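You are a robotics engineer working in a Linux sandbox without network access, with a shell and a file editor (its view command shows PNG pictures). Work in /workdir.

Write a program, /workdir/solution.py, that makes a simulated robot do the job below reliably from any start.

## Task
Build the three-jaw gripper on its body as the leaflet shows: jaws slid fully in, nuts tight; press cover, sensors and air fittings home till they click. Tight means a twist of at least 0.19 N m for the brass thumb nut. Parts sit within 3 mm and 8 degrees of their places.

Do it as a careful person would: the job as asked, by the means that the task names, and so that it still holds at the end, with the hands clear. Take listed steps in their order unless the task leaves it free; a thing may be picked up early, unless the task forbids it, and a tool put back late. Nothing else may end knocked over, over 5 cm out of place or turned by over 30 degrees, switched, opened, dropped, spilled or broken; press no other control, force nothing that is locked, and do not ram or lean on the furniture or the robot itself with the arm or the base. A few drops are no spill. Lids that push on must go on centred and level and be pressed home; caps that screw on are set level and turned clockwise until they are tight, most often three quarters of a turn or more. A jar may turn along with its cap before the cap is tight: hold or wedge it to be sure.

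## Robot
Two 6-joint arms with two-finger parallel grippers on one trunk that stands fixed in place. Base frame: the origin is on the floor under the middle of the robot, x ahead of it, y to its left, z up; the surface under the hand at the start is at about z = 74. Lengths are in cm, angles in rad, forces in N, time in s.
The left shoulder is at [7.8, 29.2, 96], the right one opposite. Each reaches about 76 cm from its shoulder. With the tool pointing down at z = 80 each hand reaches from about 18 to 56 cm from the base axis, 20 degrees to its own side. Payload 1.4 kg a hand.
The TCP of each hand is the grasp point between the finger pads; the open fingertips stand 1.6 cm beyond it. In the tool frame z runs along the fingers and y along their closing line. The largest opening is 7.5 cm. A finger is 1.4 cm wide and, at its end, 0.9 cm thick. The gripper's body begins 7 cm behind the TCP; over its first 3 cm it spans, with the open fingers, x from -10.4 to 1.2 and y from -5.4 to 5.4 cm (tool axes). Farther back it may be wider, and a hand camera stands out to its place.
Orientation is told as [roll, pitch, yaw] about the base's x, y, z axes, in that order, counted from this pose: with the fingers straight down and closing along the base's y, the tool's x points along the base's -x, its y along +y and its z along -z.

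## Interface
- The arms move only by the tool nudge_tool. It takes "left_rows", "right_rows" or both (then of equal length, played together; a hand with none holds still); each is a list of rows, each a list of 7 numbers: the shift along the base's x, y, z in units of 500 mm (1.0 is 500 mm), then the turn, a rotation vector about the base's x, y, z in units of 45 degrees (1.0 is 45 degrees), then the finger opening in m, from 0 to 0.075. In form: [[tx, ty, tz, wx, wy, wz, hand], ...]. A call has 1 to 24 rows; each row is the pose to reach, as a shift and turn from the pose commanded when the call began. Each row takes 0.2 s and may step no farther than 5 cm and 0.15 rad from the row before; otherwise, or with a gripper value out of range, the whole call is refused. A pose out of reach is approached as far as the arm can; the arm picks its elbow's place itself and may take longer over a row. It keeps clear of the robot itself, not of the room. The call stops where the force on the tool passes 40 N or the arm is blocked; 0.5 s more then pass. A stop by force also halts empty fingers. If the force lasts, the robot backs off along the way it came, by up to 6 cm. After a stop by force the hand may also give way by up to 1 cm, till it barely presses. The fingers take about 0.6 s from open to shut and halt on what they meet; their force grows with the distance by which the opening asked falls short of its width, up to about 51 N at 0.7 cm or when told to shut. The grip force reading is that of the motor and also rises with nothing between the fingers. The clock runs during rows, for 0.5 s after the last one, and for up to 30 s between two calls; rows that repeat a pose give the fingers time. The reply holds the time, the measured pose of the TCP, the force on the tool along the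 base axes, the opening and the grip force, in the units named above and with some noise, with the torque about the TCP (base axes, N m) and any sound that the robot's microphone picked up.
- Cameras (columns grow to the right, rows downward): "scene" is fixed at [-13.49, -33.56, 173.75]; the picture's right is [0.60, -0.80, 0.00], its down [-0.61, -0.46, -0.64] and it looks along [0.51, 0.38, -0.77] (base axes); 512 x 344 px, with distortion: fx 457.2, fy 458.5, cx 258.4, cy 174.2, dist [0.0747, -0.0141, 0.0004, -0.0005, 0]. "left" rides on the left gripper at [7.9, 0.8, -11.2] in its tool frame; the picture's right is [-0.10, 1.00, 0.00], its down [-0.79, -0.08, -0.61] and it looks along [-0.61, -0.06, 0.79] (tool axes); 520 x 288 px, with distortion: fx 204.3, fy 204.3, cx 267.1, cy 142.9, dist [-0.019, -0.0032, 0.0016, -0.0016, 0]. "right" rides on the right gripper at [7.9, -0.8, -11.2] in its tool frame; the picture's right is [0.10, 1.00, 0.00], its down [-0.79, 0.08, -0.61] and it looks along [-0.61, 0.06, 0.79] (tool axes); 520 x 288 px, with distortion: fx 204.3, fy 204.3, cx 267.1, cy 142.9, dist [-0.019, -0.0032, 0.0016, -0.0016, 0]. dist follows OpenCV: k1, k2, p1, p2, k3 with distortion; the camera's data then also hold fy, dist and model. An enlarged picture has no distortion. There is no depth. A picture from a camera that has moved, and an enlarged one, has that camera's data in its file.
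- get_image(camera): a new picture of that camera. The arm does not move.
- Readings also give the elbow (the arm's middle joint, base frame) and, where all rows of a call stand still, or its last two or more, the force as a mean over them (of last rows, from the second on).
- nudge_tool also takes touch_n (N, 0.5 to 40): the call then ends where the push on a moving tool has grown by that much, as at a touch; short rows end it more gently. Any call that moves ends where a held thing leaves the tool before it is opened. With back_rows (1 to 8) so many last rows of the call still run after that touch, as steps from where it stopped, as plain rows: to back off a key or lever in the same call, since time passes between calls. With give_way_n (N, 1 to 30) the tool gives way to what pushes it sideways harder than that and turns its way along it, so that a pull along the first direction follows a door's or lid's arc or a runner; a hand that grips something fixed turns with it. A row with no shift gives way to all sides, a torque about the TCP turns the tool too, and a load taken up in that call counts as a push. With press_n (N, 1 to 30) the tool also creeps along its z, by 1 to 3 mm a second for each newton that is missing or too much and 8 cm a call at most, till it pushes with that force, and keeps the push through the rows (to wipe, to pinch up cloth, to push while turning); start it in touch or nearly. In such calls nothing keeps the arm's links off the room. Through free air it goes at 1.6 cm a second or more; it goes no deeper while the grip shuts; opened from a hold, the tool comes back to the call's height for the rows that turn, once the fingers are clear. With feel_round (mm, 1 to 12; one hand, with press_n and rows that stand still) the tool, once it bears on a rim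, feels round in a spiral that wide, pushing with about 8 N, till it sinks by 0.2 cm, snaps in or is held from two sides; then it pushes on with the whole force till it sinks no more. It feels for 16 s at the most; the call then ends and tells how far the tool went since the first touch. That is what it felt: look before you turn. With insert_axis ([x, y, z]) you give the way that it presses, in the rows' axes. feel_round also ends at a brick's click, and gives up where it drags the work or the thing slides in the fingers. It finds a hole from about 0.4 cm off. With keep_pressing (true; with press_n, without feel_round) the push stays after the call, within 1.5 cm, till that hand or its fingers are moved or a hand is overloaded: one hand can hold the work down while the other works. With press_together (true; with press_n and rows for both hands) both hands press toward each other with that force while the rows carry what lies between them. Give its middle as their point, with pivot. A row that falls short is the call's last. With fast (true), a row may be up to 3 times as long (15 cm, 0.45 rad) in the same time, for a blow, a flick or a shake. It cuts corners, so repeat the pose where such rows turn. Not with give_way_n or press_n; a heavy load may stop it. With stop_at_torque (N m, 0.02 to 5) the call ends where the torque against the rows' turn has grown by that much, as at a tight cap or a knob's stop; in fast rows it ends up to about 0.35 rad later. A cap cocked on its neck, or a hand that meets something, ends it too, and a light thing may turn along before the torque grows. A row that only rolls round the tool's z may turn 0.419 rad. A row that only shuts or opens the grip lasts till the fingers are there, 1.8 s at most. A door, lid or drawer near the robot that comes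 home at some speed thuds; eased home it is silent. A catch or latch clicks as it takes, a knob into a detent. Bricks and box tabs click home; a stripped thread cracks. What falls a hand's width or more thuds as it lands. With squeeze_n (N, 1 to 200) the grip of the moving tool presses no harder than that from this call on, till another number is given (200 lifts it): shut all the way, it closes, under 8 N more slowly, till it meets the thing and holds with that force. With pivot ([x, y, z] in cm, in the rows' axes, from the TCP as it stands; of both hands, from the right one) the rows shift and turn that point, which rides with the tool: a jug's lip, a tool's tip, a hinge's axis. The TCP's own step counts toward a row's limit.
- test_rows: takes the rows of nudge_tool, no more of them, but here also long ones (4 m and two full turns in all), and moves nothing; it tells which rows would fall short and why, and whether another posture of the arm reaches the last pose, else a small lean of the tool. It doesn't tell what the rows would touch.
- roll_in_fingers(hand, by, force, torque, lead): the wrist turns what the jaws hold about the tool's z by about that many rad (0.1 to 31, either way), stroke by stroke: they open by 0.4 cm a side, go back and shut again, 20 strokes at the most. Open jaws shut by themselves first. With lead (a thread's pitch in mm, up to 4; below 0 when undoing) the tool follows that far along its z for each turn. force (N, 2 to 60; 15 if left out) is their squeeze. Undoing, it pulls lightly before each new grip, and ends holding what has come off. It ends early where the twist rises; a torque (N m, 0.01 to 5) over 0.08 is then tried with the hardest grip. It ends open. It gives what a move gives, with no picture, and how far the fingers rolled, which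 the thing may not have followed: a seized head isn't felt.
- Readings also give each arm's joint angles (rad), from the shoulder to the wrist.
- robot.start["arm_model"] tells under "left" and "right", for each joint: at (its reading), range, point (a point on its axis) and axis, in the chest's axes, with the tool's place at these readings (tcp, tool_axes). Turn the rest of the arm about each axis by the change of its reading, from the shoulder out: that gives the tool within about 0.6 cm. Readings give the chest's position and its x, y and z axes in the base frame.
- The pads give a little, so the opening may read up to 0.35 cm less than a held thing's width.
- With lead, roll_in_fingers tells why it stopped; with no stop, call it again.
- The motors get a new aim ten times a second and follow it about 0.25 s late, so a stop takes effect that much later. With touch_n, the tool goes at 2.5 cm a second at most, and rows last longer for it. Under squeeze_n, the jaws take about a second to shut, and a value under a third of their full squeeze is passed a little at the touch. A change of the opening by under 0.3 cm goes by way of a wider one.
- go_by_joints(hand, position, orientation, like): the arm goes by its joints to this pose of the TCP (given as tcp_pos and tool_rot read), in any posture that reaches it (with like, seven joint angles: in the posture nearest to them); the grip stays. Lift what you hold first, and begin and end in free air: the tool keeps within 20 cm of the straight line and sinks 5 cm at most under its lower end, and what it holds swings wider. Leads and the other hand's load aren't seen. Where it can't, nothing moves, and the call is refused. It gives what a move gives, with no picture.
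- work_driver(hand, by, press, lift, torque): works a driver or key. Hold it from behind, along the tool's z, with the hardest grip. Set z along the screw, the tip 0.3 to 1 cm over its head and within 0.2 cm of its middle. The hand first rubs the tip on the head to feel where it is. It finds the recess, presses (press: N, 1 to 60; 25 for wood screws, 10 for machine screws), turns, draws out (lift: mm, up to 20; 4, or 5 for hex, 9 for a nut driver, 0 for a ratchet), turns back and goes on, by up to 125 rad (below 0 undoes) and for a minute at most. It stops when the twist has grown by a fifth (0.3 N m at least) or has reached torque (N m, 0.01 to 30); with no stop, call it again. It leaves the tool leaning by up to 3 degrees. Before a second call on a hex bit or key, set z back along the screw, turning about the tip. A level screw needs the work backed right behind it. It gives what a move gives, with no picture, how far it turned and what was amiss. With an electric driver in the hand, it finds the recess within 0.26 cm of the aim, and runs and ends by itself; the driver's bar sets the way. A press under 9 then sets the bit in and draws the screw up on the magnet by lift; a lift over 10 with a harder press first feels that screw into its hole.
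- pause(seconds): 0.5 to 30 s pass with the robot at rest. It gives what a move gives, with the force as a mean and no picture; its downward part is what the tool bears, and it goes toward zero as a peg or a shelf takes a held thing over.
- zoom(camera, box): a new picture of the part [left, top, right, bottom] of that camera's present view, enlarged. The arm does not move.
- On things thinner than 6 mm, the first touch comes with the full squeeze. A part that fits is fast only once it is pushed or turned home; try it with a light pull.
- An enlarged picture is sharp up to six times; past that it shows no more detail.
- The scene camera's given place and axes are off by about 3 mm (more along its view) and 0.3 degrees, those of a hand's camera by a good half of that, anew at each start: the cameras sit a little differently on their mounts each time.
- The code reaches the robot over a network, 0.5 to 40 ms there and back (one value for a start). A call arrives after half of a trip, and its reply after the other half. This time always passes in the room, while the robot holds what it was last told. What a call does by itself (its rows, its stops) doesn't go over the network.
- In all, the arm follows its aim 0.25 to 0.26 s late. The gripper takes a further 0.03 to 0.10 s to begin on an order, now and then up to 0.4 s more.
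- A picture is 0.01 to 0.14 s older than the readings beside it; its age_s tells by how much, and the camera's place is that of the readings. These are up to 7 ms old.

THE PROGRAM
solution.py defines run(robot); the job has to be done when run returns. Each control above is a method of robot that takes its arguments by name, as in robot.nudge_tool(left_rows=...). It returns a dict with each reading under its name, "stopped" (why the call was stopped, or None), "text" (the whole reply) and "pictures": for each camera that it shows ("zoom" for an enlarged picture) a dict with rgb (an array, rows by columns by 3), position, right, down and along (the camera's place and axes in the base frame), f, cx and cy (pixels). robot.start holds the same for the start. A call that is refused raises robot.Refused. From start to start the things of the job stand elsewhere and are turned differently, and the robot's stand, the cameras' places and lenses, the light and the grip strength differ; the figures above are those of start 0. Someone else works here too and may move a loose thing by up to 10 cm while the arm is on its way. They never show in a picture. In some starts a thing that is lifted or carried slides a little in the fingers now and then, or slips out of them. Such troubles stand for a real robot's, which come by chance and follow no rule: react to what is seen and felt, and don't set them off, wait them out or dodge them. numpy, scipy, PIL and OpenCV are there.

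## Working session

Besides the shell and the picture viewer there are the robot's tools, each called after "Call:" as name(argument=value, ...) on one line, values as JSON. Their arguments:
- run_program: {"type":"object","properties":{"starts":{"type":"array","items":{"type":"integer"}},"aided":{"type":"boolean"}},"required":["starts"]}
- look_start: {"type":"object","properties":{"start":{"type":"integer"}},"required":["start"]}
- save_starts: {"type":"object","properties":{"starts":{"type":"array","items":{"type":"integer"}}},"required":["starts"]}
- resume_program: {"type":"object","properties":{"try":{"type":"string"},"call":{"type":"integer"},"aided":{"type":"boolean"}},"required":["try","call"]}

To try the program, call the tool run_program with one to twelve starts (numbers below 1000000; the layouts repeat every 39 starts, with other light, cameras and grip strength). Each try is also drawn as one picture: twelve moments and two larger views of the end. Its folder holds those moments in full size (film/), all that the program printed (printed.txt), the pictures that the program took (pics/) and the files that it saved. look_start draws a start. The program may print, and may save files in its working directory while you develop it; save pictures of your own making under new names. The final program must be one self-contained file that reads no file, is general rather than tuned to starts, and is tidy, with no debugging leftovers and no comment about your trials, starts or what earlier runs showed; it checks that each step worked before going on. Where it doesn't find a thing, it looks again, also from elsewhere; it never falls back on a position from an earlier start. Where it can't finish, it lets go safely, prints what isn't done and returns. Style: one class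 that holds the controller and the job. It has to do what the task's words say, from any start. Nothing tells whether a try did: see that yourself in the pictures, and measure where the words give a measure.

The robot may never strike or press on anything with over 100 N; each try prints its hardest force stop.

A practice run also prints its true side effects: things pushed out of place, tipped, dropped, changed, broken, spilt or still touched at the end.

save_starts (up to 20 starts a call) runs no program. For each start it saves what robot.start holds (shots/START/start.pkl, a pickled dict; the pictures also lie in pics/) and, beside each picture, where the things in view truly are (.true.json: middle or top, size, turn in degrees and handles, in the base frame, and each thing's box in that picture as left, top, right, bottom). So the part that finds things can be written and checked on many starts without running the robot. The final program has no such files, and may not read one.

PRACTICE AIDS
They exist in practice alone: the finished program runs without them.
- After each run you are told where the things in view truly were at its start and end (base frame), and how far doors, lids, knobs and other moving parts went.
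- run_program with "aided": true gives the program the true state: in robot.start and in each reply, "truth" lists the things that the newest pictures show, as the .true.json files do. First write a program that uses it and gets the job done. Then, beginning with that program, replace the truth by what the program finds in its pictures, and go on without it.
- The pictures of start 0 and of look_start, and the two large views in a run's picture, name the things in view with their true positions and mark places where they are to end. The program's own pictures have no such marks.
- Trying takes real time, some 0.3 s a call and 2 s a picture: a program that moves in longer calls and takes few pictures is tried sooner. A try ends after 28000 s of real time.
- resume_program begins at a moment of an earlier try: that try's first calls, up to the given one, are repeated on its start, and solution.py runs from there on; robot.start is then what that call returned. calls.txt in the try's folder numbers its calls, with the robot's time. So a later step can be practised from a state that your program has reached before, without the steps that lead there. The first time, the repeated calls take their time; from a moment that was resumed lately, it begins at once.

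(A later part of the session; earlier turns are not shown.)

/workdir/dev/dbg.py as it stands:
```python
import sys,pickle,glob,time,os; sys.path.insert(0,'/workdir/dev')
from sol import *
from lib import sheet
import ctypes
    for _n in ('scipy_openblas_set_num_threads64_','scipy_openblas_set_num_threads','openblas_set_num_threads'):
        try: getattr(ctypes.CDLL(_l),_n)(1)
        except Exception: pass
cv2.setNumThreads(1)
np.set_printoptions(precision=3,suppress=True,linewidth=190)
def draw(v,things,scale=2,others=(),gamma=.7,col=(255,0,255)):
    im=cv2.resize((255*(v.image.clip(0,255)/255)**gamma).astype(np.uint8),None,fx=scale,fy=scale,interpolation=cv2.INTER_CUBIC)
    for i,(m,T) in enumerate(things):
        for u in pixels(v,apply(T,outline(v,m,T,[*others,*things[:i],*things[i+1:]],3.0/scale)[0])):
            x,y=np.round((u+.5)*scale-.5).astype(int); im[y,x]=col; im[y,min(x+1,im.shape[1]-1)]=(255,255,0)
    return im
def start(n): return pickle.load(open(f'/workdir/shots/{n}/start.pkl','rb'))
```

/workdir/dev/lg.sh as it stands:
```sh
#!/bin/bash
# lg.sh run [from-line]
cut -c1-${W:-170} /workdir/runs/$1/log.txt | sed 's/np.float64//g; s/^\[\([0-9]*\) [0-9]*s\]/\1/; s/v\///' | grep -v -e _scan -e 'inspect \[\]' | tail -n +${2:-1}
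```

```bash
cd /workdir; grep -n "def slide_in" -A32 tmp/src_033/g_skills.py; cat dev/harness.py
```

```text
156:    def slide_in(self, arm, goal):
157-        """Sets the held jaw's nose on the ledge before its slot and slides it in."""
158-        for _ in range(4):
159-            seat, shift = self.line_up(arm, goal, pose((MOUTH, 0, 0.7))), np.zeros(3)
160-            for _ in range(6):
161-                mouth = seat @ pose(shift + (MOUTH, 0, 0))
162-                self.carry(arm, mouth @ lift(0.7), mouth @ lift(-0.25), speed=1.5)
163-                miss = self.off(arm, seat @ pose((MOUTH, 0, 0)), (-2.5, 0, 0))
164-                self.log("land", miss)
165-                if abs(miss[1]) < 0.1 and abs(miss[0]) < 0.2:
166-                    break
167-                shift[:2] -= 0.6 * np.clip(miss[:2], -0.4, 0.4)
168-            for out, force in ((3.3, (-1, 0, -1.5)), (2.5, (-1.5, 0, -0.5))):
169-                self.carry(arm, seat @ pose((out, shift[1], 0)), speed=1.5, force=seat[:3, :3] @ force)
170-            self.measure_held(arm)
171-            nose = self.off(arm, seat, (-2.5, 0, 0))
172-            self.log("nose", nose, twist(inv(seat) @ arm.tool @ arm.held.T)[3:])
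173-            if nose[0] < 3.1:
174-                self.push_jaw(arm, seat)
175-                self.let_go(arm, 1.0)
176-                return
177-            self.back_out(arm, goal)
178-        raise Trouble("the jaw does not enter its slot")
179-
180-    def start_nut(self, arm, goal):
181-        """Sets the held nut level on its stud, starts it on the thread and lets it go."""
182-        for seat, _ in self.dips(arm, goal):
183-            self.measure_held(arm)
184-            seat = self.sight(arm, goal)[2]
185-            miss = self.off(arm, seat)
186-            self.log("perch", miss)
187-            across = seat[:3, :2] @ miss[:2] @ arm.tool[:3, 1]
188-            if abs(across) < 0.14 and norm(miss[:2]) < 0.27 and miss[2] < goal.entry - 0.05:
import sys; sys.path.insert(0,'/workdir/dev')
from dbg import *
import sol,traceback
class Counting:
    def __init__(s,r): s._r=r; s.n=0; s.start=r.start; s.Refused=r.Refused
    def __getattr__(s,k):
        f=getattr(s._r,k)
        def g(**kw):
            s.n+=1; r=f(**kw); s.last=(k,kw); return r
        return g
class Dbg(Assembly):
    def __init__(s,robot):
        os.makedirs('v',exist_ok=True); s.k=0; s.f=open('log.txt','w',buffering=1); s.moves=[]; s.t0=time.time(); c=Counting(robot); c.start={**c.start,'pictures':c.start['pictures'] if len(c.start.get('pictures',{}))==3 else start(0)['pictures']}; super().__init__(c)
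    def log(s,*a): print(f"[{s.robot.n} {s.reply.get('t',0):.0f}s]",*[np.round(x,3) if isinstance(x,(np.ndarray,float)) else x for x in a],file=s.f)
    def show(s,view,tag,things,*a):
        things=[t for t in things if t[1] is not None]; s.k+=1; name=f'v/{s.k:03d}_{tag}'
        cv2.imwrite(name+'.jpg',draw(view,things,1.0 if 0 else 2)[...,::-1],[1,88]); s.log(name,*a)
        d=dict(view.__dict__); d['image']=cv2.imencode('.png',view.image.astype(np.uint8))[1]; d['covers']=[(-2*m.points[0,1],T) for m,T in view.covers[:1]]
        pickle.dump((d,[T for _,T in things],dict(body=s.body,leaflet=s.leaflet,built=[(p.kind.name,p.T) for p in s.built])),open(name+'.pkl','wb'))
    def play(s,arm,joints,**kw):
        q0=arm.q
        try: super().play(arm,joints,**kw)
        finally:
            s.moves.append((arm.hand,q0,np.array(joints),arm.q,arm.force,arm.torque,s.robot.n))
            if s.reply.get('heard'): s.log('HEARD',s.reply['heard'])
    def recover(s,t):
        if not isinstance(t,Trouble): s.log('TROUBLE BUG',''.join(traceback.format_exception(t))[-900:])
        super().recover(t)
    def checkpoint(s,tag):
        K={k.name:k for k in KINDS}; d={k:v for k,v in s.__dict__.items() if k not in('robot','f','moves','t0','reply')}
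        pickle.dump(d,open(f'cp_{tag}.pkl','wb')); s.log('CHECKPOINT',tag)
    def restore(s,f):
        K={k.name:k for k in KINDS}; d=pickle.load(open(glob.glob('/workdir/runs/'+f)[0],'rb')); rep=s.reply; s.__dict__.update(d)
        s.loose=[Rec(**p.__dict__) for p in s.loose]; s.built=[Rec(**p.__dict__) for p in s.built]
        for p in s.loose+s.built+[a.held for a in s.arms if a.held]: p.kind=K[p.kind.name]
        for p in s.built:
            if hasattr(p,'goal'): p.goal=Rec(**p.goal.__dict__); p.goal.kind=p.kind
        if hasattr(s,'g'): s.g=Rec(**s.g.__dict__); s.g.kind=K[s.g.kind.name]
        for a in s.arms: a.__dict__.setdefault('load',np.zeros(6)); a.__dict__.setdefault('shunned',[])
        s.note(rep)
    def close(s):
        pickle.dump((s.moves,[(a.sights,a.mount,a.offsets) for a in s.arms],s.body),open('moves.pkl','wb')); print('real',round(time.time()-s.t0),'cpu',round(time.process_time()))
def loadview(f):
    d,Ts,w=pickle.load(open(f,'rb')); d['image']=cv2.imdecode(d['image'],1).astype(np.float32); d['covers']=[(fingers(round(x,2)),T) for x,T in d['covers']]; return Rec(**d),Ts,Rec(**w)
```

```bash
cd /workdir; for r in 65 55 60 75; do echo == $r; W=140 dev/lg.sh 036_start$r | grep -E "land|nose|TROUBLE|gripped jaw|push |bring" | awk '/gripped jaw/{p=1} p' | head -48; done
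```

```text
== 65
142 gripped jaw left 0.4 0.6 pitch 30.587
144 bring 0.528 [52.014 -6.745 78.274]
153 land [ 3.627  0.095 -0.265] [ 0.005 -0.006  0.001]
154 nose None [ 2.34   0.235 -0.198] [ 0.004  0.009 -0.004]
156 push [0.491 0.18  0.116] [ 0.011  0.025 -0.007]
157 push [0.33  0.126 0.188] [ 0.011 -0.008 -0.   ]
158 push [-0.154  0.107  0.202] [ 0.005  0.009 -0.002]
176 gripped jaw right 0.41 0.6 pitch 36.599
178 bring 0.556 [ 52.018 -13.396  78.274]
187 land [ 3.801 -0.136 -0.224] [-0.02  -0.007 -0.002]
188 nose None [ 3.524 -0.246 -0.228] [-0.021 -0.029  0.004]
189 nose 0 [ 3.573 -0.147 -0.22 ] [-0.02  -0.029 -0.   ]
190 nose 0 [ 3.55  -0.129 -0.229] [-0.019 -0.032 -0.   ]
202 land [ 3.776 -0.14  -0.222] [-0.018 -0.007 -0.005]
203 nose None [ 3.586 -0.245 -0.23 ] [-0.017 -0.03   0.002]
204 nose 0 [ 3.603 -0.184 -0.192] [-0.017 -0.033 -0.002]
205 nose 0.03 [ 3.623 -0.173 -0.239] [ 0.007 -0.041  0.   ]
206 nose -0.03 [ 3.588 -0.191 -0.221] [-0.047 -0.034 -0.001]
218 land [ 3.862 -0.089 -0.223] [-0.019 -0.005 -0.006]
219 nose None [ 3.573 -0.283 -0.241] [-0.024 -0.025  0.001]
220 nose 0 [ 3.602 -0.176 -0.202] [-0.019 -0.037  0.003]
221 nose -0.05 [ 3.591 -0.159 -0.155] [-0.075 -0.034  0.002]
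222 nose 0.05 [ 3.617 -0.16  -0.203] [ 0.03  -0.034  0.001]
228 TROUBLE the jaw does not enter its slot
228 bring 0.235 [38.453  5.547 74.   ]
248 gripped jaw right 0.42 0.6 pitch 23.726
250 bring 0.295 [ 52.018 -13.396  78.274]
259 land [ 3.71  -0.226 -0.262] [-0.015 -0.008 -0.003]
260 nose None [ 3.462 -0.372 -0.253] [-0.017 -0.028  0.001]
261 nose 0 [ 3.466 -0.314 -0.246] [-0.014 -0.031 -0.002]
262 nose 0 [ 3.444 -0.242 -0.195] [-0.012 -0.029  0.004]
274 land [ 3.66  -0.119 -0.271] [-0.012 -0.006 -0.002]
275 nose None [ 3.386 -0.363 -0.264] [-0.017 -0.028  0.005]
276 nose 0 [ 3.37  -0.29  -0.206] [-0.013 -0.025  0.001]
277 nose 0.03 [ 3.399 -0.225 -0.256] [ 0.013 -0.031  0.001]
278 nose -0.03 [ 3.374 -0.211 -0.175] [-0.044 -0.023  0.001]
290 land [ 3.709 -0.115 -0.298] [-0.011 -0.004 -0.001]
291 nose None [ 3.475 -0.33  -0.299] [-0.012 -0.03   0.004]
292 nose 0 [ 3.454 -0.261 -0.247] [-0.014 -0.032  0.001]
293 nose -0.05 [ 3.436 -0.276 -0.19 ] [-0.066 -0.027 -0.003]
294 nose 0.05 [ 3.468 -0.195 -0.252] [ 0.034 -0.031 -0.   ]
300 TROUBLE the jaw does not enter its slot
300 bring 0.244 [36.453  3.547 74.   ]
321 gripped jaw right 0.47 0.6 pitch 17.842
324 bring inf [ 57.776 -10.067  78.274]
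324 TROUBLE the jaw is held so that it cannot be put in
324 bring 0.292 [35.36  4.   74.  ]
345 gripped jaw right 0.44 0.6 pitch 17.742
== 55
154 gripped jaw left 0.49 0.6 pitch 11.48
156 bring 0.366 [37.212 -1.739 78.274]
165 land [ 3.598  0.031 -0.177] [ 0.003 -0.003  0.   ]
166 nose None [ 2.319  0.089 -0.099] [0.006 0.008 0.002]
168 push [-0.104  0.144 -0.069] [ 0.012  0.034 -0.   ]
169 push [-0.224  0.147 -0.026] [ 0.007  0.011 -0.002]
186 gripped jaw left 0.43 0.6 pitch 25.59
188 bring 0.421 [37.211 -8.39  78.274]
197 land [ 3.749 -0.225 -0.349] [-0.016 -0.002 -0.003]
198 nose None [ 3.6   -0.152 -0.307] [-0.011 -0.02  -0.009]
199 nose 0 [ 3.636 -0.115 -0.306] [-0.016 -0.025 -0.009]
200 nose 0 [ 3.641 -0.101 -0.322] [-0.01  -0.022 -0.013]
212 land [ 3.599 -0.21  -0.279] [-0.013  0.002 -0.002]
213 nose None [ 3.468 -0.104 -0.231] [-0.012 -0.019 -0.007]
214 nose 0 [ 3.505 -0.069 -0.215] [-0.011 -0.021 -0.011]
215 nose 0.03 [ 3.472 -0.047 -0.251] [ 0.018 -0.019 -0.011]
216 nose -0.03 [ 3.511 -0.077 -0.244] [-0.041 -0.021 -0.01 ]
228 land [ 3.558 -0.219 -0.199] [-0.015  0.005  0.002]
229 nose None [ 3.4   -0.121 -0.12 ] [-0.01  -0.008 -0.007]
230 nose 0 [ 3.429 -0.117 -0.189] [-0.016 -0.017 -0.01 ]
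231 nose -0.05 [ 3.442 -0.059 -0.163] [-0.058 -0.02  -0.007]
232 nose 0.05 [ 3.439 -0.026 -0.149] [ 0.036 -0.023 -0.009]
238 TROUBLE the jaw does not enter its slot
238 bring 0.236 [46.   29.36 74.  ]
258 gripped jaw left 0.48 0.6 pitch 16.618
260 bring 0.448 [37.211 -8.39  78.274]
269 land [ 3.364 -0.076 -0.099] [-0.011  0.009 -0.   ]
270 nose None [ 2.21   0.11  -0.048] [-0.004  0.012  0.005]
272 push [-0.012  0.097  0.043] [0.002 0.022 0.008]
273 push [-0.302  0.066 -0.057] [0.    0.011 0.007]
291 gripped jaw left 0.39 0.6 pitch -24.694
293 bring 0.291 [46.   30.64 74.  ]
312 gripped jaw left 0.45 0.6 pitch 23.455
314 bring 0.464 [42.972 -5.065 78.274]
323 land [ 3.473  0.206 -0.046] [ 0.014  0.008 -0.001]
324 nose None [3.376 0.162 0.041] [ 0.007 -0.018  0.002]
325 nose 0 [3.402 0.202 0.026] [ 0.004 -0.016  0.01 ]
326 nose 0 [3.397 0.186 0.005] [ 0.006 -0.015  0.006]
338 land [ 3.28   0.062 -0.031] [ 0.014  0.012 -0.002]
339 nose None [ 2.389 -0.024  0.027] [ 0.011  0.013 -0.008]
341 push [0.134 0.043 0.032] [ 0.007  0.021 -0.012]
342 push [-0.179 -0.038 -0.003] [ 0.001  0.01  -0.005]
362 bring 2.018 [39.132 -5.065 79.64 ]
392 bring 0.574 [37.212 -1.739 79.674]
423 bring 0.54 [42.972 -5.065 79.674]
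466 TROUBLE the block does not go in
466 bring 0.247 [37.654  9.654 74.   ]
491 bring 0.636 [42.972 -5.065 79.674]
== 60
147 gripped jaw right 0.46 0.6 pitch 12.357
149 bring 0.294 [37.117 -6.68  78.274]
158 land [ 3.558  0.203 -0.202] [0.018 0.012 0.005]
159 nose None [ 3.439  0.117 -0.1  ] [ 0.014 -0.005  0.003]
160 nose 0 [ 2.237 -0.005 -0.096] [0.011 0.023 0.002]
162 push [ 0.058 -0.037 -0.134] [ 0.006  0.024 -0.004]
163 push [-0.197 -0.068 -0.177] [ 0.007  0.018 -0.003]
182 gripped jaw left 0.41 0.6 pitch 22.552
184 bring 0.58 [ 37.08  -13.33   78.274]
193 land [ 3.399 -0.1   -0.182] [-0.01   0.008 -0.002]
194 nose None [ 2.297  0.134 -0.099] [-0.007  0.009  0.005]
196 push [-0.081  0.145 -0.109] [-0.002  0.023  0.009]
197 push [-0.259  0.146 -0.177] [0.003 0.013 0.005]
214 gripped jaw left 0.4 0.6 pitch 35.91
216 bring 0.566 [ 42.858 -10.037  78.274]
225 land [ 3.398  0.057 -0.159] [0.009 0.017 0.009]
226 nose None [ 3.344  0.041 -0.068] [ 0.005 -0.004  0.01 ]
227 nose 0 [ 3.376  0.129 -0.098] [ 0.004 -0.015  0.007]
228 nose 0 [ 3.373  0.162 -0.096] [ 0.007 -0.009  0.017]
240 land [ 3.395  0.118 -0.193] [0.015 0.017 0.01 ]
241 nose None [ 3.363  0.06  -0.076] [ 0.005 -0.009  0.011]
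242 nose 0 [ 3.413  0.259 -0.054] [ 0.008 -0.012  0.008]
243 nose 0.03 [ 3.416  0.371 -0.086] [ 0.043 -0.014  0.01 ]
244 nose -0.03 [ 3.362  0.255 -0.178] [-0.019 -0.008  0.014]
256 land [ 3.449  0.184 -0.132] [0.014 0.012 0.009]
257 nose None [ 3.369  0.097 -0.072] [ 0.003 -0.009  0.013]
258 nose 0 [3.457 0.148 0.013] [ 0.003 -0.011  0.012]
259 nose -0.05 [ 3.414  0.123 -0.016] [-0.048 -0.014  0.008]
260 nose 0.05 [ 3.411  0.205 -0.055] [ 0.054 -0.005  0.012]
266 TROUBLE the jaw does not enter its slot
266 bring 0.235 [46.64 18.   74.  ]
287 gripped jaw left 0.43 0.6 pitch 28.467
289 bring 0.459 [ 42.858 -10.037  78.274]
298 land [ 3.562  0.201 -0.296] [0.015 0.002 0.005]
299 nose None [ 3.49   0.087 -0.153] [ 0.007 -0.015  0.006]
300 nose 0 [ 3.532  0.194 -0.194] [ 0.005 -0.018  0.009]
301 nose 0 [ 3.491  0.247 -0.227] [ 0.009 -0.02   0.015]
313 land [ 3.612  0.134 -0.316] [0.011 0.001 0.002]
314 nose None [ 3.577  0.05  -0.182] [ 0.006 -0.021  0.013]
315 nose 0 [ 3.607  0.169 -0.227] [ 0.    -0.022  0.009]
316 nose 0.03 [ 3.586  0.355 -0.15 ] [ 0.037 -0.017  0.016]
317 nose -0.03 [ 3.591  0.323 -0.248] [-0.023 -0.022  0.016]
329 land [ 3.647  0.178 -0.251] [ 0.015 -0.001  0.001]
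330 nose None [ 3.612  0.1   -0.158] [ 0.002 -0.022  0.01 ]
331 nose 0 [ 3.63   0.215 -0.182] [ 0.006 -0.023  0.015]
332 nose -0.05 [ 3.609  0.27  -0.084] [-0.046 -0.023  0.015]
333 nose 0.05 [ 3.619  0.329 -0.176] [ 0.054 -0.024  0.015]
339 TROUBLE the jaw does not enter its slot
== 75
169 gripped jaw left 1.27 0.6 pitch 29.511
169 TROUBLE the fingers did not close on the jaw
188 gripped jaw left 0.39 0.6 pitch 29.813
190 bring 0.555 [52.05  -6.748 78.274]
199 land [ 3.842 -0.079 -0.027] [ 0.003 -0.012  0.   ]
200 nose None [2.079 0.2   0.091] [ 0.003  0.012 -0.006]
202 push [-0.124  0.11  -0.139] [ 0.001  0.007 -0.006]
203 push [-0.179  0.128 -0.079] [-0.     0.007 -0.005]
222 gripped jaw right 0.42 0.6 pitch 30.355
224 bring 0.473 [ 52.02  -13.399  78.274]
233 land [ 3.767  0.014 -0.433] [ 0.006 -0.008  0.003]
234 nose None [ 2.44  -0.243 -0.35 ] [0.    0.005 0.011]
236 push [ 0.422 -0.233 -0.259] [0.003 0.017 0.015]
237 push [-0.311 -0.222 -0.223] [0.    0.013 0.009]
257 gripped jaw left 0.4 0.6 pitch 57.246
259 bring 0.734 [ 57.795 -10.099  78.274]
268 land [ 3.733 -0.109 -0.357] [-0.     0.008  0.009]
269 nose None [ 3.664 -0.14  -0.191] [-0.006 -0.024  0.021]
270 nose 0 [ 3.664  0.35  -0.275] [ 0.009 -0.02   0.022]
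271 nose 0 [ 3.629  0.393 -0.264] [-0.    -0.011  0.028]
283 land [ 3.643 -0.033 -0.365] [0.002 0.014 0.009]
284 nose None [ 3.57  -0.1   -0.219] [-0.003 -0.015  0.018]
285 nose 0 [ 3.552  0.358 -0.261] [ 0.008 -0.014  0.021]
286 nose 0.03 [ 3.49   0.64  -0.244] [0.035 0.    0.03 ]
287 nose -0.03 [ 3.452  0.645 -0.223] [-0.021 -0.001  0.031]
299 land [ 3.601  0.076 -0.483] [0.005 0.018 0.011]
300 nose None [ 3.546 -0.035 -0.274] [ 0.002 -0.014  0.021]
301 nose 0 [ 3.503  0.715 -0.36 ] [ 0.018 -0.003  0.025]
302 nose -0.05 [ 3.488  0.57  -0.349] [-0.041  0.     0.029]
303 nose 0.05 [ 3.483  0.898 -0.378] [ 0.073 -0.001  0.029]
310 TROUBLE the jaw does not enter its slot
310 bring 0.311 [48.64 30.   74.  ]
332 gripped jaw left 0.43 0.6 pitch 59.121
334 bring 0.455 [ 57.795 -10.099  78.274]
343 land [ 3.751  0.21  -0.304] [ 0.014 -0.004  0.014]
344 nose None [ 3.699  0.157 -0.194] [-0.    -0.032  0.026]
345 nose 0 [ 3.669  0.762 -0.228] [ 0.015 -0.023  0.036]
346 nose 0 [ 3.631  0.788 -0.258] [ 0.012 -0.016  0.039]
358 land [ 3.647  0.156 -0.303] [ 0.014 -0.     0.008]
359 nose None [ 3.627  0.075 -0.163] [ 0.002 -0.027  0.022]
360 nose 0 [ 3.606  0.49  -0.194] [ 0.007 -0.02   0.031]
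361 nose 0.03 [ 3.568  0.799 -0.194] [ 0.04  -0.013  0.035]
362 nose -0.03 [ 3.489  0.78  -0.208] [-0.015 -0.011  0.031]
374 land [ 3.85  -0.022 -0.375] [ 0.007 -0.008  0.015]
375 nose None [ 3.8    0.007 -0.217] [-0.002 -0.037  0.023]
376 nose 0 [ 3.802  0.437 -0.25 ] [ 0.008 -0.03   0.033]
377 nose -0.05 [ 3.795  0.557 -0.192] [-0.04  -0.026  0.033]
378 nose 0.05 [ 3.662  1.17  -0.249] [ 0.074 -0.011  0.039]
```

```bash
cd /workdir; ls shots/0 shots/0/pics; python3 -c "
import json,glob
f=sorted(glob.glob('shots/0/pics/*scene*.true.json')+glob.glob('shots/0/*scene*.true.json'))[0]
d=json.load(open(f)); 
for t in (d if isinstance(d,list) else d.get('things',d)): print(t)
" | cut -c1-330 | head -30; cat src/a_geom.py | sed -n 1,140p
```

```text
shots/0:
pics
start.pkl

shots/0/pics:
000_left.json
000_left.png
000_left.true.json
000_right.json
000_right.png
000_right.true.json
000_scene.json
000_scene.png
000_scene.true.json
{'name': 'red buffer ring', 'centre': [58.5, 28.4, 74.6], 'size': [3.9, 3.9, 1.2], 'yaw': -101.0, 'tilt': 0, 'foot_top_z': [74.0, 75.2], 'box': [230, 136, 243, 147]}
{'name': 'steel piston', 'centre': [35.3, 23.2, 75.7], 'size': [4.0, 4.0, 3.4], 'yaw': 26.0, 'tilt': 0, 'foot_top_z': [74.0, 77.4], 'box': [190, 192, 205, 207]}
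{'name': 'dark steel jaw', 'centre': [33.5, 4.8, 76.9], 'size': [3.8, 2.2, 5.9], 'yaw': 9.0, 'tilt': 0, 'foot_top_z': [74.0, 79.9], 'box': [241, 226, 255, 249]}
{'name': 'blue stepped block', 'centre': [41.1, 31.8, 75.1], 'size': [3.4, 2.2, 2.3], 'yaw': -107.0, 'tilt': 0, 'foot_top_z': [74.0, 76.3], 'box': [182, 165, 195, 179]}
{'name': 'green grip sleeve', 'centre': [32.7, -6.3, 75.1], 'size': [2.0, 2.0, 2.2], 'yaw': -115.0, 'tilt': 0, 'foot_top_z': [74.0, 76.2], 'box': [278, 260, 287, 272]}
{'name': 'dark steel jaw', 'centre': [33.7, 32.7, 76.9], 'size': [3.8, 2.2, 5.9], 'yaw': -55.0, 'tilt': 0, 'foot_top_z': [74.0, 79.9], 'box': [160, 174, 176, 191]}
{'name': 'blue stepped block', 'centre': [49.9, 41.9, 75.1], 'size': [3.4, 2.2, 2.3], 'yaw': -15.0, 'tilt': 0, 'foot_top_z': [74.0, 76.3], 'box': [176, 136, 191, 144]}
{'name': 'green grip sleeve', 'centre': [35.8, -27.7, 75.1], 'size': [2.0, 2.0, 2.2], 'yaw': 23.0, 'tilt': 0, 'foot_top_z': [74.0, 76.2]}
{'name': 'dark steel jaw', 'centre': [29.9, 44.5, 76.9], 'size': [3.8, 2.2, 5.9], 'yaw': -159.0, 'tilt': 0, 'foot_top_z': [74.0, 79.9], 'box': [120, 164, 133, 182]}
{'name': 'blue stepped block', 'centre': [59.4, 46.5, 75.1], 'size': [3.4, 2.2, 2.3], 'yaw': -83.0, 'tilt': 0, 'foot_top_z': [74.0, 76.3]}
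{'name': 'green grip sleeve', 'centre': [41.3, -15.2, 75.1], 'size': [2.0, 2.0, 2.2], 'yaw': -4.0, 'tilt': 0, 'foot_top_z': [74.0, 76.2], 'box': [328, 255, 338, 266]}
{'name': 'black round cover', 'centre': [52.6, 17.4, 74.7], 'size': [4.6, 4.6, 1.4], 'yaw': 134.0, 'tilt': 0, 'foot_top_z': [74.0, 75.4], 'box': [246, 163, 262, 178]}
{'name': 'brass thumb nut', 'centre': [42.0, -10.6, 74.7], 'size': [2.5, 2.5, 1.4], 'yaw': -97.0, 'tilt': 0, 'foot_top_z': [74.0, 75.4], 'box': [313, 244, 324, 254]}
{'name': 'brass thumb nut', 'centre': [61.5, -11.6, 74.7], 'size': [2.5, 2.5, 1.4], 'yaw': -50.0, 'tilt': 0, 'foot_top_z': [74.0, 75.4], 'box': [356, 195, 365, 205]}
{'name': 'brass thumb nut', 'centre': [59.9, 3.9, 74.7], 'size': [2.5, 2.5, 1.4], 'yaw': 31.0, 'tilt': 0, 'foot_top_z': [74.0, 75.4], 'box': [304, 172, 313, 181]}
{'name': 'orange sensor', 'centre': [28.1, -4.7, 76.7], 'size': [1.4, 1.4, 5.4], 'yaw': -118.0, 'tilt': 0, 'foot_top_z': [74.0, 79.4], 'box': [262, 266, 269, 280]}
"""Builds the three-jaw gripper of the leaflet. Lengths are in cm, angles in rad.

Every part is known by a small mesh. It is found by its colour and located by fitting the mesh's edges to a
picture. The arms' joint offsets are calibrated on the gripper's body, and each part is measured again in the
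hand, together with its place, before it is put in.
"""
from functools import lru_cache
from itertools import product
from types import SimpleNamespace

import cv2
import numpy as np
from scipy.optimize import least_squares
from scipy.spatial.transform import Rotation

TABLE = 74.0
HANDS = ("left", "right")
UP = np.array([0.0, 0.0, 1.0])
DOWN = np.diag([-1.0, 1.0, -1.0, 1.0])
Rec = type("Rec", (SimpleNamespace,), {"__eq__": object.__eq__, "__ne__": object.__ne__, "__hash__": object.__hash__})


# ---------------------------------------------------------------------------------------------------- poses

def pose(shift=(0, 0, 0), turn=(0, 0, 0)):
    """The pose, or stack of poses, with this shift and this rotation vector."""
    shift, turn = np.broadcast_arrays(np.asarray(shift, float), np.asarray(turn, float))
    T = np.zeros(shift.shape[:-1] + (4, 4))
    T[..., :3, :3] = Rotation.from_rotvec(turn.reshape(-1, 3).copy()).as_matrix().reshape(T[..., :3, :3].shape)
    T[..., :3, 3], T[..., 3, 3] = shift, 1
    return T


def about(axis, angle):
    return pose(turn=np.asarray(angle, float)[..., None] * np.eye(3)[axis])


def lift(height):
    return pose(np.asarray(height, float)[..., None] * UP)


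def apply(T, points):
    if np.ndim(points) == 1:
        return T[..., :3, :3] @ np.asarray(points, float) + T[..., :3, 3]
    return points @ np.swapaxes(T[..., :3, :3], -1, -2) + T[..., None, :3, 3]


def twist(T):
    return np.concatenate([T[..., :3, 3], Rotation.from_matrix(T[..., :3, :3]).as_rotvec()], -1)


def unit(v):
    return v / (np.linalg.norm(v, axis=-1, keepdims=True) + 1e-12)


def swing(a, b):
    """The shortest rotation vector that takes direction a to direction b."""
    return unit(np.cross(a, b)) * np.arctan2(np.linalg.norm(np.cross(a, b)), np.dot(a, b))


def righted(T, point, axis):
    """The pose turned about a point of its own, so that its z lies along the axis."""
    at = apply(T, point)
    return pose(at) @ pose(turn=swing(T[:3, 2], axis)) @ pose(-at) @ T


inv, norm = np.linalg.inv, np.linalg.norm


# ------------------------------------------------------------------------------------------------- the arms
# An arm has a base and joint offsets. Its joints truly stand off their readings by these offsets and by a sag; at
# the REFERENCE angles the tool is where it is read.

ARM_BASE = {"left": np.array([6, 30, 96.02]), "right": np.array([6, -30, 96.02])}
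SHOULDER, UPPER_ARM, FOREARM, WRIST, TCP = 2.0, 26.4, 25.224, 7.4, np.array([4.4, 0, 16.63])
JOINT_MIN = np.array([-2.5, -1.536, 0.12, -4.437, -1.536, -2.059])
JOINT_MAX = np.array([2.5, 2.059, 2.81, -1.365, 1.536, 2.059])
REFERENCE = np.array([0, 0.55, 1.942, -2.492, 0, 0])
USUAL_OFFSETS, OFFSET_SPREAD = np.array([(0, -0.015, 0.017, 0, 0, 0), (0.008, 0.012, 0.01, 0.05, 0.025, 0.045)])


def sag(q):
    """How far the links' weight bends the shoulder and the wrist beyond their readings."""
    lever = np.sin(np.cumsum(q[..., 1:4], -1)) - np.sin(np.cumsum(REFERENCE[1:4]))
    return lever @ np.array([(0, 0.0146, 0, 0, 0, 0), (0, 0.0048, 0, 0, 0, 0), (0, 0, 0, -0.0157, 0, 0)])


def linkage(hand, offsets=np.zeros(6)):
    arm = Rec(base=ARM_BASE[hand], offsets=offsets)
    arm.base = arm.base + (forward(arm, REFERENCE) - forward(arm, REFERENCE + offsets))[:3, 3]
    return arm


def true_angles(arm, read):
    return read + arm.offsets + sag(read)


def read_angles(arm, true):
    return true - arm.offsets - sag(true - arm.offsets - sag(true - arm.offsets))


def forward(arm, q):
    """The tool's pose for azimuth, shoulder, elbow, wrist pitch, wrist lean and roll."""
    azimuth, shoulder, elbow, wrist, lean, roll = np.moveaxis(q, -1, 0)
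    links = ((UPPER_ARM, shoulder), (FOREARM, shoulder + elbow), (WRIST, shoulder + elbow + wrist + np.pi))
    out = SHOULDER + sum(length * np.sin(angle) for length, angle in links)
    up = sum(length * np.cos(angle) for length, angle in links)
    return (pose(arm.base) @ about(2, azimuth) @ pose(np.stack([out, 0 * out, up], -1))
            @ about(1, shoulder + elbow + wrist) @ about(0, lean) @ about(2, roll) @ DOWN @ pose(TCP))


def backward(arm, X):
    """The joint angles for a pose of the tool, and by how much they stay inside their ranges."""
    centre = apply(X, -TCP) - arm.base
    azimuth = np.arctan2(centre[..., 1], centre[..., 0])
    R = about(2, -azimuth) @ X @ DOWN
    pitch, lean = np.arctan2(R[..., 0, 2], R[..., 2, 2]), -np.arcsin(np.clip(R[..., 1, 2], -1, 1))
    roll = np.arctan2(R[..., 1, 0], R[..., 1, 1])
    out = np.hypot(centre[..., 0], centre[..., 1]) + WRIST * np.sin(pitch) - SHOULDER
    up = centre[..., 2] + WRIST * np.cos(pitch)
    bend = (out ** 2 + up ** 2 - UPPER_ARM ** 2 - FOREARM ** 2) / (2 * UPPER_ARM * FOREARM)
    elbow = np.arccos(np.clip(bend, -1, 1))
    shoulder = np.arctan2(out, up) - np.arctan2(FOREARM * np.sin(elbow), UPPER_ARM + FOREARM * np.cos(elbow))
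    q = np.stack([azimuth, shoulder, elbow, pitch - shoulder - elbow, lean, roll], -1)
    low, high = JOINT_MIN + np.maximum(arm.offsets, 0), JOINT_MAX + np.minimum(arm.offsets, 0)
    room = np.minimum(q - low, high - q) * (1, 1, 0.5, 1, 1, 1)
    return q, room.min(-1) - np.maximum(bend - 1, 0)


def jacobian(arm, q, point):
    """How a point that rides with the tool shifts, and how the tool turns, with each joint."""
    X, moved = forward(arm, q), forward(arm, q + 1e-5 * np.eye(6))
    return np.hstack([apply(moved, point) - apply(X, point), twist(moved @ inv(X))[:, 3:]]).T / 1e-5


# --------------------------------------------------------------------------------------------------- shapes
# A solid's hull is a list of upright boxes with rounded corners: middle, half sizes, corner radius.

def loft(rings, colour="grey", hull=(), tube=False):
    rings = np.asarray(rings, float)
```

```bash
cd /workdir; W=170 dev/lg.sh 036_start44 | awk '/plan cover/{p=1} p' | head -24; ls runs/036_start44/v | sed -n 95,135p | grep jpg | tr '\n' ' '; cat src/d_detect.py
```

```text
380 plan cover ((3.453262530782834), 'right', array([65.431, -8.882, 74.029]), array([49.024, -0.   , 79.64 ]))
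385 168_inspect [('nut', 0, 0.56)]
386 169_inspect [('nut', 0, 0.66)]
393 TROUBLE the cover is no longer where it was
398 176_inspect [('cover', 0, 0.66)]
398 plan cover ((3.6946055720362585), 'right', array([65.412, -8.969, 73.9  ]), array([49.024, -0.   , 79.64 ]))
408 TROUBLE the cover is no longer where it was
413 184_inspect [('cover', 0, 0.75)]
413 plan cover ((3.6592456742092194), 'right', array([65.54 , -8.986, 74.016]), array([49.024, -0.   , 79.64 ]))
423 TROUBLE the cover is no longer where it was
428 192_inspect [('cover', 0, 0.67)]
428 plan cover ((3.645333506236897), 'right', array([65.472, -8.934, 74.029]), array([49.024, -0.   , 79.64 ]))
438 TROUBLE the cover is no longer where it was
443 200_inspect [('cover', 0, 0.71)]
443 plan cover ((3.5998020061350116), 'right', array([65.415, -8.881, 73.964]), array([49.024, -0.   , 79.64 ]))
453 TROUBLE the cover is no longer where it was
458 208_inspect [('cover', 0, 0.54)]
458 plan cover ((3.781989113701437), 'right', array([65.397, -9.028, 73.902]), array([49.024, -0.   , 79.64 ]))
468 TROUBLE the cover is no longer where it was
474 217_inspect [('cover', 0, 0.66)]
474 plan cover ((3.6069454577129747), 'right', array([65.44 , -8.939, 73.993]), array([49.024, -0.   , 79.64 ]))
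484 TROUBLE the cover is no longer where it was
489 225_inspect [('cover', 0, 0.67)]
489 plan cover ((3.53984745281814), 'right', array([65.369, -8.625, 74.002]), array([49.024, -0.   , 79.64 ]))
048_inspect.jpg 049_inspect.jpg 050_inspect.jpg 051_inspect.jpg 052_scan.jpg 053_inspect.jpg 054_inspect.jpg 055_scan.jpg 056_inspect.jpg 057_inspect.jpg 058_inspect.jpg 059_scan.jpg 060_scan.jpg 061_scan.jpg 062_inspect.jpg 063_inspect.jpg 064_scan.jpg 065_scan.jpg 066_inspect.jpg 067_scan.jpg 068_inspect.jpg def table_tone(view, things):
    """The commonest tone where the view shows the table in front of the robot, or None."""
    i, j = np.mgrid[2:view.size[0]:5, 2:view.size[1]:5].reshape(2, -1)
    x, y, _ = ground(view, np.c_[i, j], TABLE).T
    free = (x > 20) & (x < 70) & (np.abs(y) < 50) & (grown(paint(view, [*view.covers, *things]), 4)[j, i] == 0)
    samples = tones(view)[j[free], i[free]]
    samples = samples[samples[:, 1] - samples[:, 0] < -0.08]
    return np.median(samples, 0) if len(samples) > 500 else None


def colour_match(view, likeness, known, kind, T, reach):
    """Slides the part over the picture to where its colour fills it and ends at its rim."""
    middle = apply(T, kind.shape.middle)
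    per_cm = view.K[0, 0] / apply(inv(view.T), middle)[2]
    shrink = max(1.0, per_cm / 8)
    rim, margin = max(2, int(0.35 * per_cm / shrink)), int(reach * per_cm / shrink)
    uv = pixels(view, apply(T, kind.shape.points))
    corner, size = uv.min(0) - (rim + 1) * shrink, (np.ptp(uv, axis=0) / shrink).astype(int) + 2 * rim + 3
    body = paint(view, [(kind.shape, T)], [kind.colour], corner, size, shrink)
    around = grown(body, rim) - body
    warp = np.c_[np.eye(2) * shrink, corner + (0.5 - margin) * shrink - 0.5]
    seen, alike = [cv2.warpAffine(m, warp, tuple(size + 2 * margin), flags=cv2.INTER_LINEAR | cv2.WARP_INVERSE_MAP)
                   for m in (known, likeness * known)]
    shown, filled, spilt = [cv2.matchTemplate(m, t.astype(np.float32), cv2.TM_CCORR)
                            for m, t in ((seen, body), (alike, body), (alike, around))]
    match = (filled - 0.3 * (shown - filled)) / (shown + spilt + 0.3 * (body.sum() - shown) + 1)
    _, best, _, at = cv2.minMaxLoc(match)
    return best, shifted(view, T, kind.shape.middle, (np.array(at) - margin) * shrink)


def colour_guesses(view, likeness, known, kind, uv, reach, floor):
    """For each way that the part can rest, the turns at which its colour best matches the picture round a pixel."""
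    coloured = kind.shape.points[kind.shape.faces[kind.shape.colours == kind.colour]].reshape(-1, 3)
    centre = np.median(coloured, 0) if kind is JAW else (coloured.min(0) + coloured.max(0)) / 2
    for number, rest in enumerate(kind.rests):
        matches = []
        for yaw in [0.0] if kind.axial and abs(rest[2, 2]) > 0.99 else np.arange(0, 2 * np.pi, np.pi / 9):
            T = about(2, yaw) @ rest
            middle = apply(T, centre)
            T = pose(ground(view, uv, floor(ground(view, uv, TABLE + PLATE + middle[2])) + middle[2]) - middle) @ T
            matches.append((*colour_match(view, likeness, known, kind, T, reach), kind, number))
        yield from sorted(matches, key=lambda m: -m[0])[:3 if number else 6]


def identify(view, likeness, known, colour, uv, reach, floor, things):
    """The part of this colour that best explains the picture round a pixel, as a record, or None."""
    guesses = [guess for kind in KINDS if kind.colour == colour
               for guess in colour_guesses(view, likeness, known, kind, uv, reach, floor)]
    fits, top = [], max(guess[0] for guess in guesses)
    for match, T, kind, number in guesses:
        if match < max(0.25, top - 0.2):
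            continue
        rest, eye, middle = kind.rests[number], view.T[:3, 3], apply(T, kind.shape.middle)
        height = apply(rest, kind.shape.middle)[2]
        height += floor(ground(view, pixels(view, middle), TABLE + PLATE + height))
        T = pose((middle - eye) * (height - middle[2]) / (middle[2] - eye[2])) @ T
        tilt = 0.06 if number else 0.012
        sigma = np.abs(np.r_[rest[:3, :3].T @ (1, 1, 0.3), rest[:3, :3].T @ (tilt, tilt, 0.3)])
        far = max(3, int(0.35 * view.K[0, 0] / norm(middle - eye)))
        T, support = track(view, kind.shape, T, sigma, things, (far, (far + 2) // 2, 2, 2), max(1.5, far / 3))
        score = support * colour_match(view, likeness, known, kind, T, 0)[0] - 0.05 * (number > 0)
        fits.append(Rec(kind=kind, T=T, rest=number, score=score, sigma=sigma))
    fits = sorted(fits, key=lambda fit: -fit.score)[:3]
    for fit in (fit for fit in fits if fit.score > max(0.12, fits[0].score - 0.12) or fit is fits[0]):
        fit.T, support = polish(view, fit.kind.shape, fit.T, fit.sigma, things)
        fit.score = support * colour_match(view, likeness, known, fit.kind, fit.T, 0)[0] - 0.05 * (fit.rest > 0)
    return max(fits, key=lambda fit: fit.score, default=None)


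def open_ground(view, colour, things):
    """Where in the picture this colour would tell of a loose part."""
    masking = [(shape, T) for shape, T in things if colour == "grey" or {colour, "print"} & set(shape.colours)]
    blocked = paint(view, masking, None if colour == "grey" else [colour, "print"]) | paint(view, view.covers)
    return 1 - grown(blocked, 1 + view.K[0, 0] / 250).astype(np.float32)


def blobs(view, likeness, least):
    """Patches of a colour that are about a part's size, as their pixel, their place and their span."""
    mask = cv2.morphologyEx((likeness > 0.5).astype(np.uint8), cv2.MORPH_OPEN, np.ones((2, 2)))
    _, _, boxes, centres = cv2.connectedComponentsWithStats(mask)
    for size, uv in zip(boxes[1:], centres[1:]):
        place = ground(view, uv, TABLE + 1.2)
        per_cm = view.K[0, 0] / apply(inv(view.T), place)[2]
        area, span = size[4] / per_cm ** 2, size[2:4].max() / per_cm
        if per_cm > 3 and least < area < 50 and span < 14 and 16 < place[0] < 85 and abs(place[1]) < 66:
            yield uv, place, span
```

```bash
cd /workdir; cat src/c_vision.py
```

```text
# --------------------------------------------------------------------------------------------------- vision
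# A view has a camera pose T, a matrix K and an image. Things are pairs of a shape and its pose in the room.

TINTS = {"red": (1.0, 0.15), "orange": (0.58, -0.6), "brass": (0.14, -0.58), "green": (-0.95, -0.35),
         "blue": (-0.55, 0.85)}
FIELD = np.array([(1, 0, 2.0), (-1, 0, 2.0), (0, 1, 2.0), (0, -1, 2.0)])


def make_view(picture):
    K = np.array([[picture["f"], 0, picture["cx"]], [0, picture.get("fy", picture["f"]), picture["cy"]], [0, 0, 1.0]])
    rgb = np.ascontiguousarray(picture["rgb"])
    if "dist" in picture:
        maps = cv2.initUndistortRectifyMap(K, np.array(picture["dist"], float), None, K, rgb.shape[1::-1], cv2.CV_32F)
        rgb = cv2.remap(rgb, *maps, cv2.INTER_CUBIC, borderMode=cv2.BORDER_REPLICATE)
    axes = Rotation.from_matrix(np.array([picture["right"], picture["down"], picture["along"]]).T)
    return Rec(T=pose(picture["position"], axes.as_rotvec()), K=K, image=rgb.astype(np.float32),
               size=np.array(rgb.shape[1::-1]), covers=[])


def pixels(view, points):
    local = apply(inv(view.T), points)
    return local[..., :2] / np.maximum(local[..., 2:], 0.5) * view.K[(0, 1), (0, 1)] + view.K[:2, 2]


def inside(view, uv, margin=0):
    return ((uv >= margin) & (uv <= view.size - 1 - margin)).all(-1)


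def ground(view, uv, height):
    """Where the ray through a pixel meets this height."""
    ray = (uv - view.K[:2, 2]) / view.K[(0, 1), (0, 1)] @ view.T[:3, :2].T + view.T[:3, 2]
    return view.T[:3, 3] + ray * (height - view.T[2, 3]) / np.minimum(ray[..., 2:], -1e-3)


def facing(view, shape, T):
    eye = apply(inv(T), view.T[:3, 3])
    return (shape.normals * (eye - shape.points[shape.faces[:, 0]])).sum(1) > 0


def hidden(view, points, things):
    """Which of the points lie behind one of the things."""
    camera, out = inv(view.T), np.zeros(len(points), bool)
    if not len(points):
        return out
    local = apply(camera, points)
    rays, slopes = unit(local), local[:, :2] / np.maximum(local[:, 2:], 0.5)
    local, low, high = (local - 0.04 * rays).astype(np.float32), slopes.min(0), slopes.max(0)
    for shape, T in things:
        middle = apply(camera @ T, shape.middle)
        near = np.flatnonzero(middle @ middle - (rays @ middle) ** 2 < shape.radius ** 2)
        if len(near):
            corners = apply(camera @ T, shape.points)[shape.faces[facing(view, shape, T)]]
            xy, z = corners[..., :2], corners[..., 2:]
            beside = ((xy < low * z).all(1) | (xy > high * z).all(1)).any(1) | (z > local[:, 2].max()).all((1, 2))
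            corners = corners[~beside]
            weights = inv(corners[np.abs(np.linalg.det(corners)) > 1e-7]).astype(np.float32)
            a, b, c = [local[near] @ weights[:, :, k].T for k in range(3)]
            out[near] |= ((a > 0) & (b > 0) & (c > 0) & (a + b + c > 1)).any(1)
    return out


def outline(view, shape, T, others=(), step=4.0, creases=True):
    """Points along the shape's edges that the view shows, with the edges' normals in the picture."""
    front = facing(view, shape, T)[shape.sides]
    edges = shape.edges[(front[:, 0] != front[:, 1]) | (shape.crease & front.all(1) & creases)]
    edges = edges[(apply(inv(view.T) @ T, shape.points)[edges, 2] > 1).all(1)]
    along = np.diff(pixels(view, apply(T, shape.points))[edges], axis=1)[:, 0]
    lengths = np.minimum(norm(along, axis=1), 1500)
    marks = np.arange(step / 2, lengths.sum(), step)
    k = np.searchsorted(np.cumsum(lengths), marks)
    rest = ((np.cumsum(lengths)[k] - marks) / lengths[k])[:, None]
    points = shape.points[edges[k, 0]] * rest + shape.points[edges[k, 1]] * (1 - rest)
    shown = inside(view, pixels(view, apply(T, points)), 3)
    shown[shown] = ~hidden(view, apply(T, points[shown]), [(shape, T), *view.covers, *others])
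    return points[shown], unit(along[k[shown]])[:, ::-1] * (-1, 1)


def nearest_edges(view, uv, normals, reach):
    """How far along each normal the picture has an edge, and how clear that is."""
    steps = np.arange(-reach - 1, reach + 1.01, 0.5)
    profile = 0
    for aside in (-1.5, 0, 1.5):
        at = ((uv + aside * normals[:, ::-1] * (1, -1))[:, None] + steps[:, None] * normals[:, None]).astype(np.float32)
        profile = profile + cv2.remap(view.image, at[..., 0], at[..., 1], cv2.INTER_CUBIC,
                                      borderMode=cv2.BORDER_REPLICATE) / 3
    slope = norm(profile[:, 2:] - profile[:, :-2], axis=2)
    slope *= np.sqrt(120 / (10 + np.clip(profile.mean((1, 2)), 20, 110)))[:, None]
    steps, before, peak, after = steps[2:-2], slope[:, :-2], slope[:, 1:-1], slope[:, 2:]
    score = ((peak >= before) & (peak > after)) * peak / (peak + 25) * np.exp(-0.5 * (steps / (0.6 * reach)) ** 2)
    best = np.arange(len(uv)), score.argmax(1)
    before, peak, after, found = before[best], peak[best], after[best], score[best] > 0
    offset = steps[best[1]] + 0.25 * (before - after) / np.minimum(before - 2 * peak + after, -1e-6)
    return offset * found, peak ** 2 / (peak ** 2 + 10 ** 2) * found


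def track(view, shape, T, sigma, others=(), reaches=(8, 5, 3, 2), step=4.0, prior=None, creases=True):
    """Fits the shape's edges to the picture. Sigma tells how far it may shift and turn from the prior pose.

    Returns the pose and the share of its edges that the picture bears out."""
    prior, stiffness = T if prior is None else prior, np.diag(np.array(sigma, float) ** -2)
    focal, support = view.K[(0, 1), (0, 1)], 0.0
    for reach in reaches:
        points, normals = outline(view, shape, T, others, step, creases)
        if len(points) < 10:
            return T, 0.0
        uv = pixels(view, apply(T, points))
        offset, clear = nearest_edges(view, uv, normals, reach)
        aim, scale = uv + offset[:, None] * normals, max(0.3 * reach, 0.5)
        for _ in range(4):
            to_camera = inv(view.T) @ T
            uv = pixels(view, apply(T, points))
            miss = ((aim - uv) * normals).sum(1)
            slope = np.c_[normals * focal, -(normals * (uv - view.K[:2, 2])).sum(1)] / apply(to_camera, points)[:, 2:]
            slope = slope @ to_camera[:3, :3]
            J = np.c_[slope, np.cross(points, slope)]
            weighted = J.T * clear / (1 + (miss / scale) ** 2) ** 2 / (4 * scale ** 2)
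            change = np.linalg.solve(weighted @ J + stiffness, weighted @ miss - stiffness @ twist(inv(prior) @ T))
            T = T @ pose(change[:3], change[3:])
        support = float((clear * (np.abs(miss) < 1)).mean())
    return T, support


def polish(view, shape, T, sigma, others=(), prior=None):
    """Fits again from poses nearer, farther and turned, as far as sigma allows, and keeps the best fit."""
    ray = T[:3, :3].T @ unit(apply(T, shape.middle) - view.T[:3, 3])
    best = track(view, shape, T, sigma, others, (4, 3, 2), 3, prior)
    for size in (1.0, 0.5):
        turn = size * np.minimum(sigma[3:], 0.12) * (np.array(sigma[3:]) > 0.045)
        changes = [pose(size * min(np.abs(ray) @ sigma[:3], 0.35) * ray), pose(turn=turn)][:1 + turn.any()]
        for change in (C for change in changes for C in (change, inv(change))):
            middle = pose(shape.middle)
            fit = track(view, shape, best[0] @ middle @ change @ inv(middle), sigma, others, (5, 3, 2, 2), 3, prior)
            best = max(best, fit, key=lambda f: f[1])
    return best


def edge_maps(view, shrink):
    """The edge strength of the shrunk picture for eight directions of the normal."""
    image = cv2.resize(view.image, None, fx=1 / shrink, fy=1 / shrink, interpolation=cv2.INTER_AREA)
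    image = cv2.GaussianBlur(image, (0, 0), 0.7)
    gx, gy = [cv2.Sobel(image, cv2.CV_32F, *order, scale=0.25) for order in ((1, 0), (0, 1))]
    xx, xy, yy = (gx * gx).sum(2), (gx * gy).sum(2), (gy * gy).sum(2)
    strength, angle = (xx + yy) / (xx + yy + 15 ** 2), np.arctan2(2 * xy, xx - yy) / 2
    return np.array([strength * np.cos(angle - k * np.pi / 8) ** 8 for k in range(8)], np.float32)


def direction_bins(normals):
    return np.round(np.arctan2(normals[:, 1], normals[:, 0]) / (np.pi / 8)).astype(int) % 8


def shifted(view, T, point, shift):
    """The pose moved square to the view, so that a point of it moves by this many pixels."""
    local = apply(inv(view.T) @ T, point)
    return pose(view.T[:3, :2] @ (shift * local[2] / view.K[(0, 1), (0, 1)])) @ T


def slide(view, shape, guesses, reach, others=(), shrink=2, keep=3):
    """The guessed poses that match the picture best once they are slid over it, best first."""
    margin = int(reach / shrink)
    maps = np.pad(edge_maps(view, shrink), ((0, 0), (margin, margin + 1), (margin, margin + 1)), constant_values=0.08)
    found = []
    for T in guesses:
        points, normals = outline(view, shape, T, others, 2.5 * shrink)
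        if len(points) >= 10:
            x, y = np.round((pixels(view, apply(T, points)) + 0.5) / shrink - 0.5).astype(int).T
            match = sum(maps[k, j:j + 2 * margin + 1, i:i + 2 * margin + 1]
                        for k, i, j in zip(direction_bins(normals), x, y)) / (len(points) + 10)
            _, best, _, at = cv2.minMaxLoc(match)
            found.append((best, shifted(view, T, points.mean(0), (np.array(at) - margin) * shrink)))
    return [T for _, T in sorted(found, key=lambda f: -f[0])[:keep]]


def sweep(view, shape, xs, ys, yaws, others=(), keep=4):
    """The upright poses on the table at which the shape's edges match the picture best."""
    maps, found = edge_maps(view, 2), []
    for x in np.array_split(xs, 2):
        for y in np.array_split(ys, 3):
            places = np.stack(np.meshgrid(x, y, [TABLE]), -1).reshape(-1, 3)
            for yaw in yaws:
                points, normals = outline(view, shape, pose(places.mean(0), yaw * UP), others, 4)
                if len(points) >= 30:
                    some = slice(None, None, len(points) // 150 + 1)
                    uv = pixels(view, places[:, None] + apply(about(2, yaw), points[some]))
                    i, j = np.moveaxis(np.clip(uv // 2, 0, view.size // 2 - 1).astype(int), -1, 0)
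                    match = np.where(inside(view, uv), maps[direction_bins(normals[some]), j, i], 0.1).mean(1)
                    found.append((match.max(), pose(places[match.argmax()], yaw * UP)))
    return [T for _, T in sorted(found, key=lambda f: -f[0])[:keep]]


def clipped(polygon):
    """The part of a polygon, in a camera's frame, that lies in front of the camera."""
    for side in FIELD:
        corners = [(a, b, a @ side, b @ side) for a, b in zip(polygon, np.roll(polygon, -1, 0))]
        polygon = np.reshape([p for a, b, u, v in corners
                              for p in [a] * int(u > 0) + [a + (b - a) * u / (u - v + 1e-12)] * int(u * v < 0)], (-1, 3))
    return polygon


def paint(view, things, colours=None, corner=(0, 0), size=None, shrink=1.0):
    """A mask of the things' faces, or of those in these colours, for the picture or a shrunk part of it."""
    def project(local):
        uv = local[..., :2] / np.maximum(local[..., 2:], 1e-3) * view.K[(0, 1), (0, 1)] + view.K[:2, 2]
        return np.round(((uv - corner + 0.5) / shrink - 0.5) * 8).astype(np.int32)

    mask = np.zeros((view.size if size is None else size)[::-1], np.uint8)
    for shape, T in things:
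        to_camera = inv(view.T) @ T
        triangles = apply(to_camera, shape.points)[shape.faces]
        within = triangles @ FIELD.T > 0
        shown = np.flatnonzero(facing(view, shape, T) & within.any(1).all(1))
        whole, corners = within.all((1, 2)), project(triangles)
        values = np.isin(shape.colours, shape.colours if colours is None else colours).astype(int).tolist()
        for k in shown[np.argsort(-norm(apply(to_camera, shape.centres[shown]), axis=1))]:
            polygon = corners[k] if whole[k] else project(clipped(triangles[k]))
            if len(polygon):
                cv2.fillConvexPoly(mask, polygon, values[k], shift=3)
    return mask


def grown(mask, by):
    return cv2.dilate(mask, cv2.getStructuringElement(cv2.MORPH_ELLIPSE, (2 * int(by) + 1,) * 2))


def tones(view):
    """Red and blue against green, and the brightness, all as logarithms."""
    red, green, blue = np.moveaxis(np.log(np.maximum(cv2.GaussianBlur(view.image, (0, 0), 0.7), 0) + 8), -1, 0)
    return np.stack([red - green, blue - green, green], -1)


def colour_maps(view, table):
    """For each colour, how much each pixel looks like it beside the table's tone."""
    tone = tones(view) - table
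    maps = {}
    for name, tint in TINTS.items():
        share = tone[..., :2] @ tint / np.dot(tint, tint)
        aside = np.abs(tone[..., :2] @ (tint[1], -tint[0])) / np.dot(tint, tint) / (0.04 + 0.2 * np.abs(share))
        maps[name] = np.clip(share / 0.25 - 1.1, 0, 1) * np.clip(2 - aside, 0, 1)
    cool = tone[..., 1] - 0.3 * tone[..., 0] + 0.15 * np.clip(-tone[..., 2] - 0.7, 0, 0.7)
    maps["grey"] = (np.clip(cool / 0.08 - 1, 0, 1) * np.clip(4 - cool / 0.14, 0, 1)
                    * np.clip(3 - np.abs(tone[..., 0] + 0.08) / 0.07, 0, 1))
    return {name: m.astype(np.float32) for name, m in maps.items()}
```

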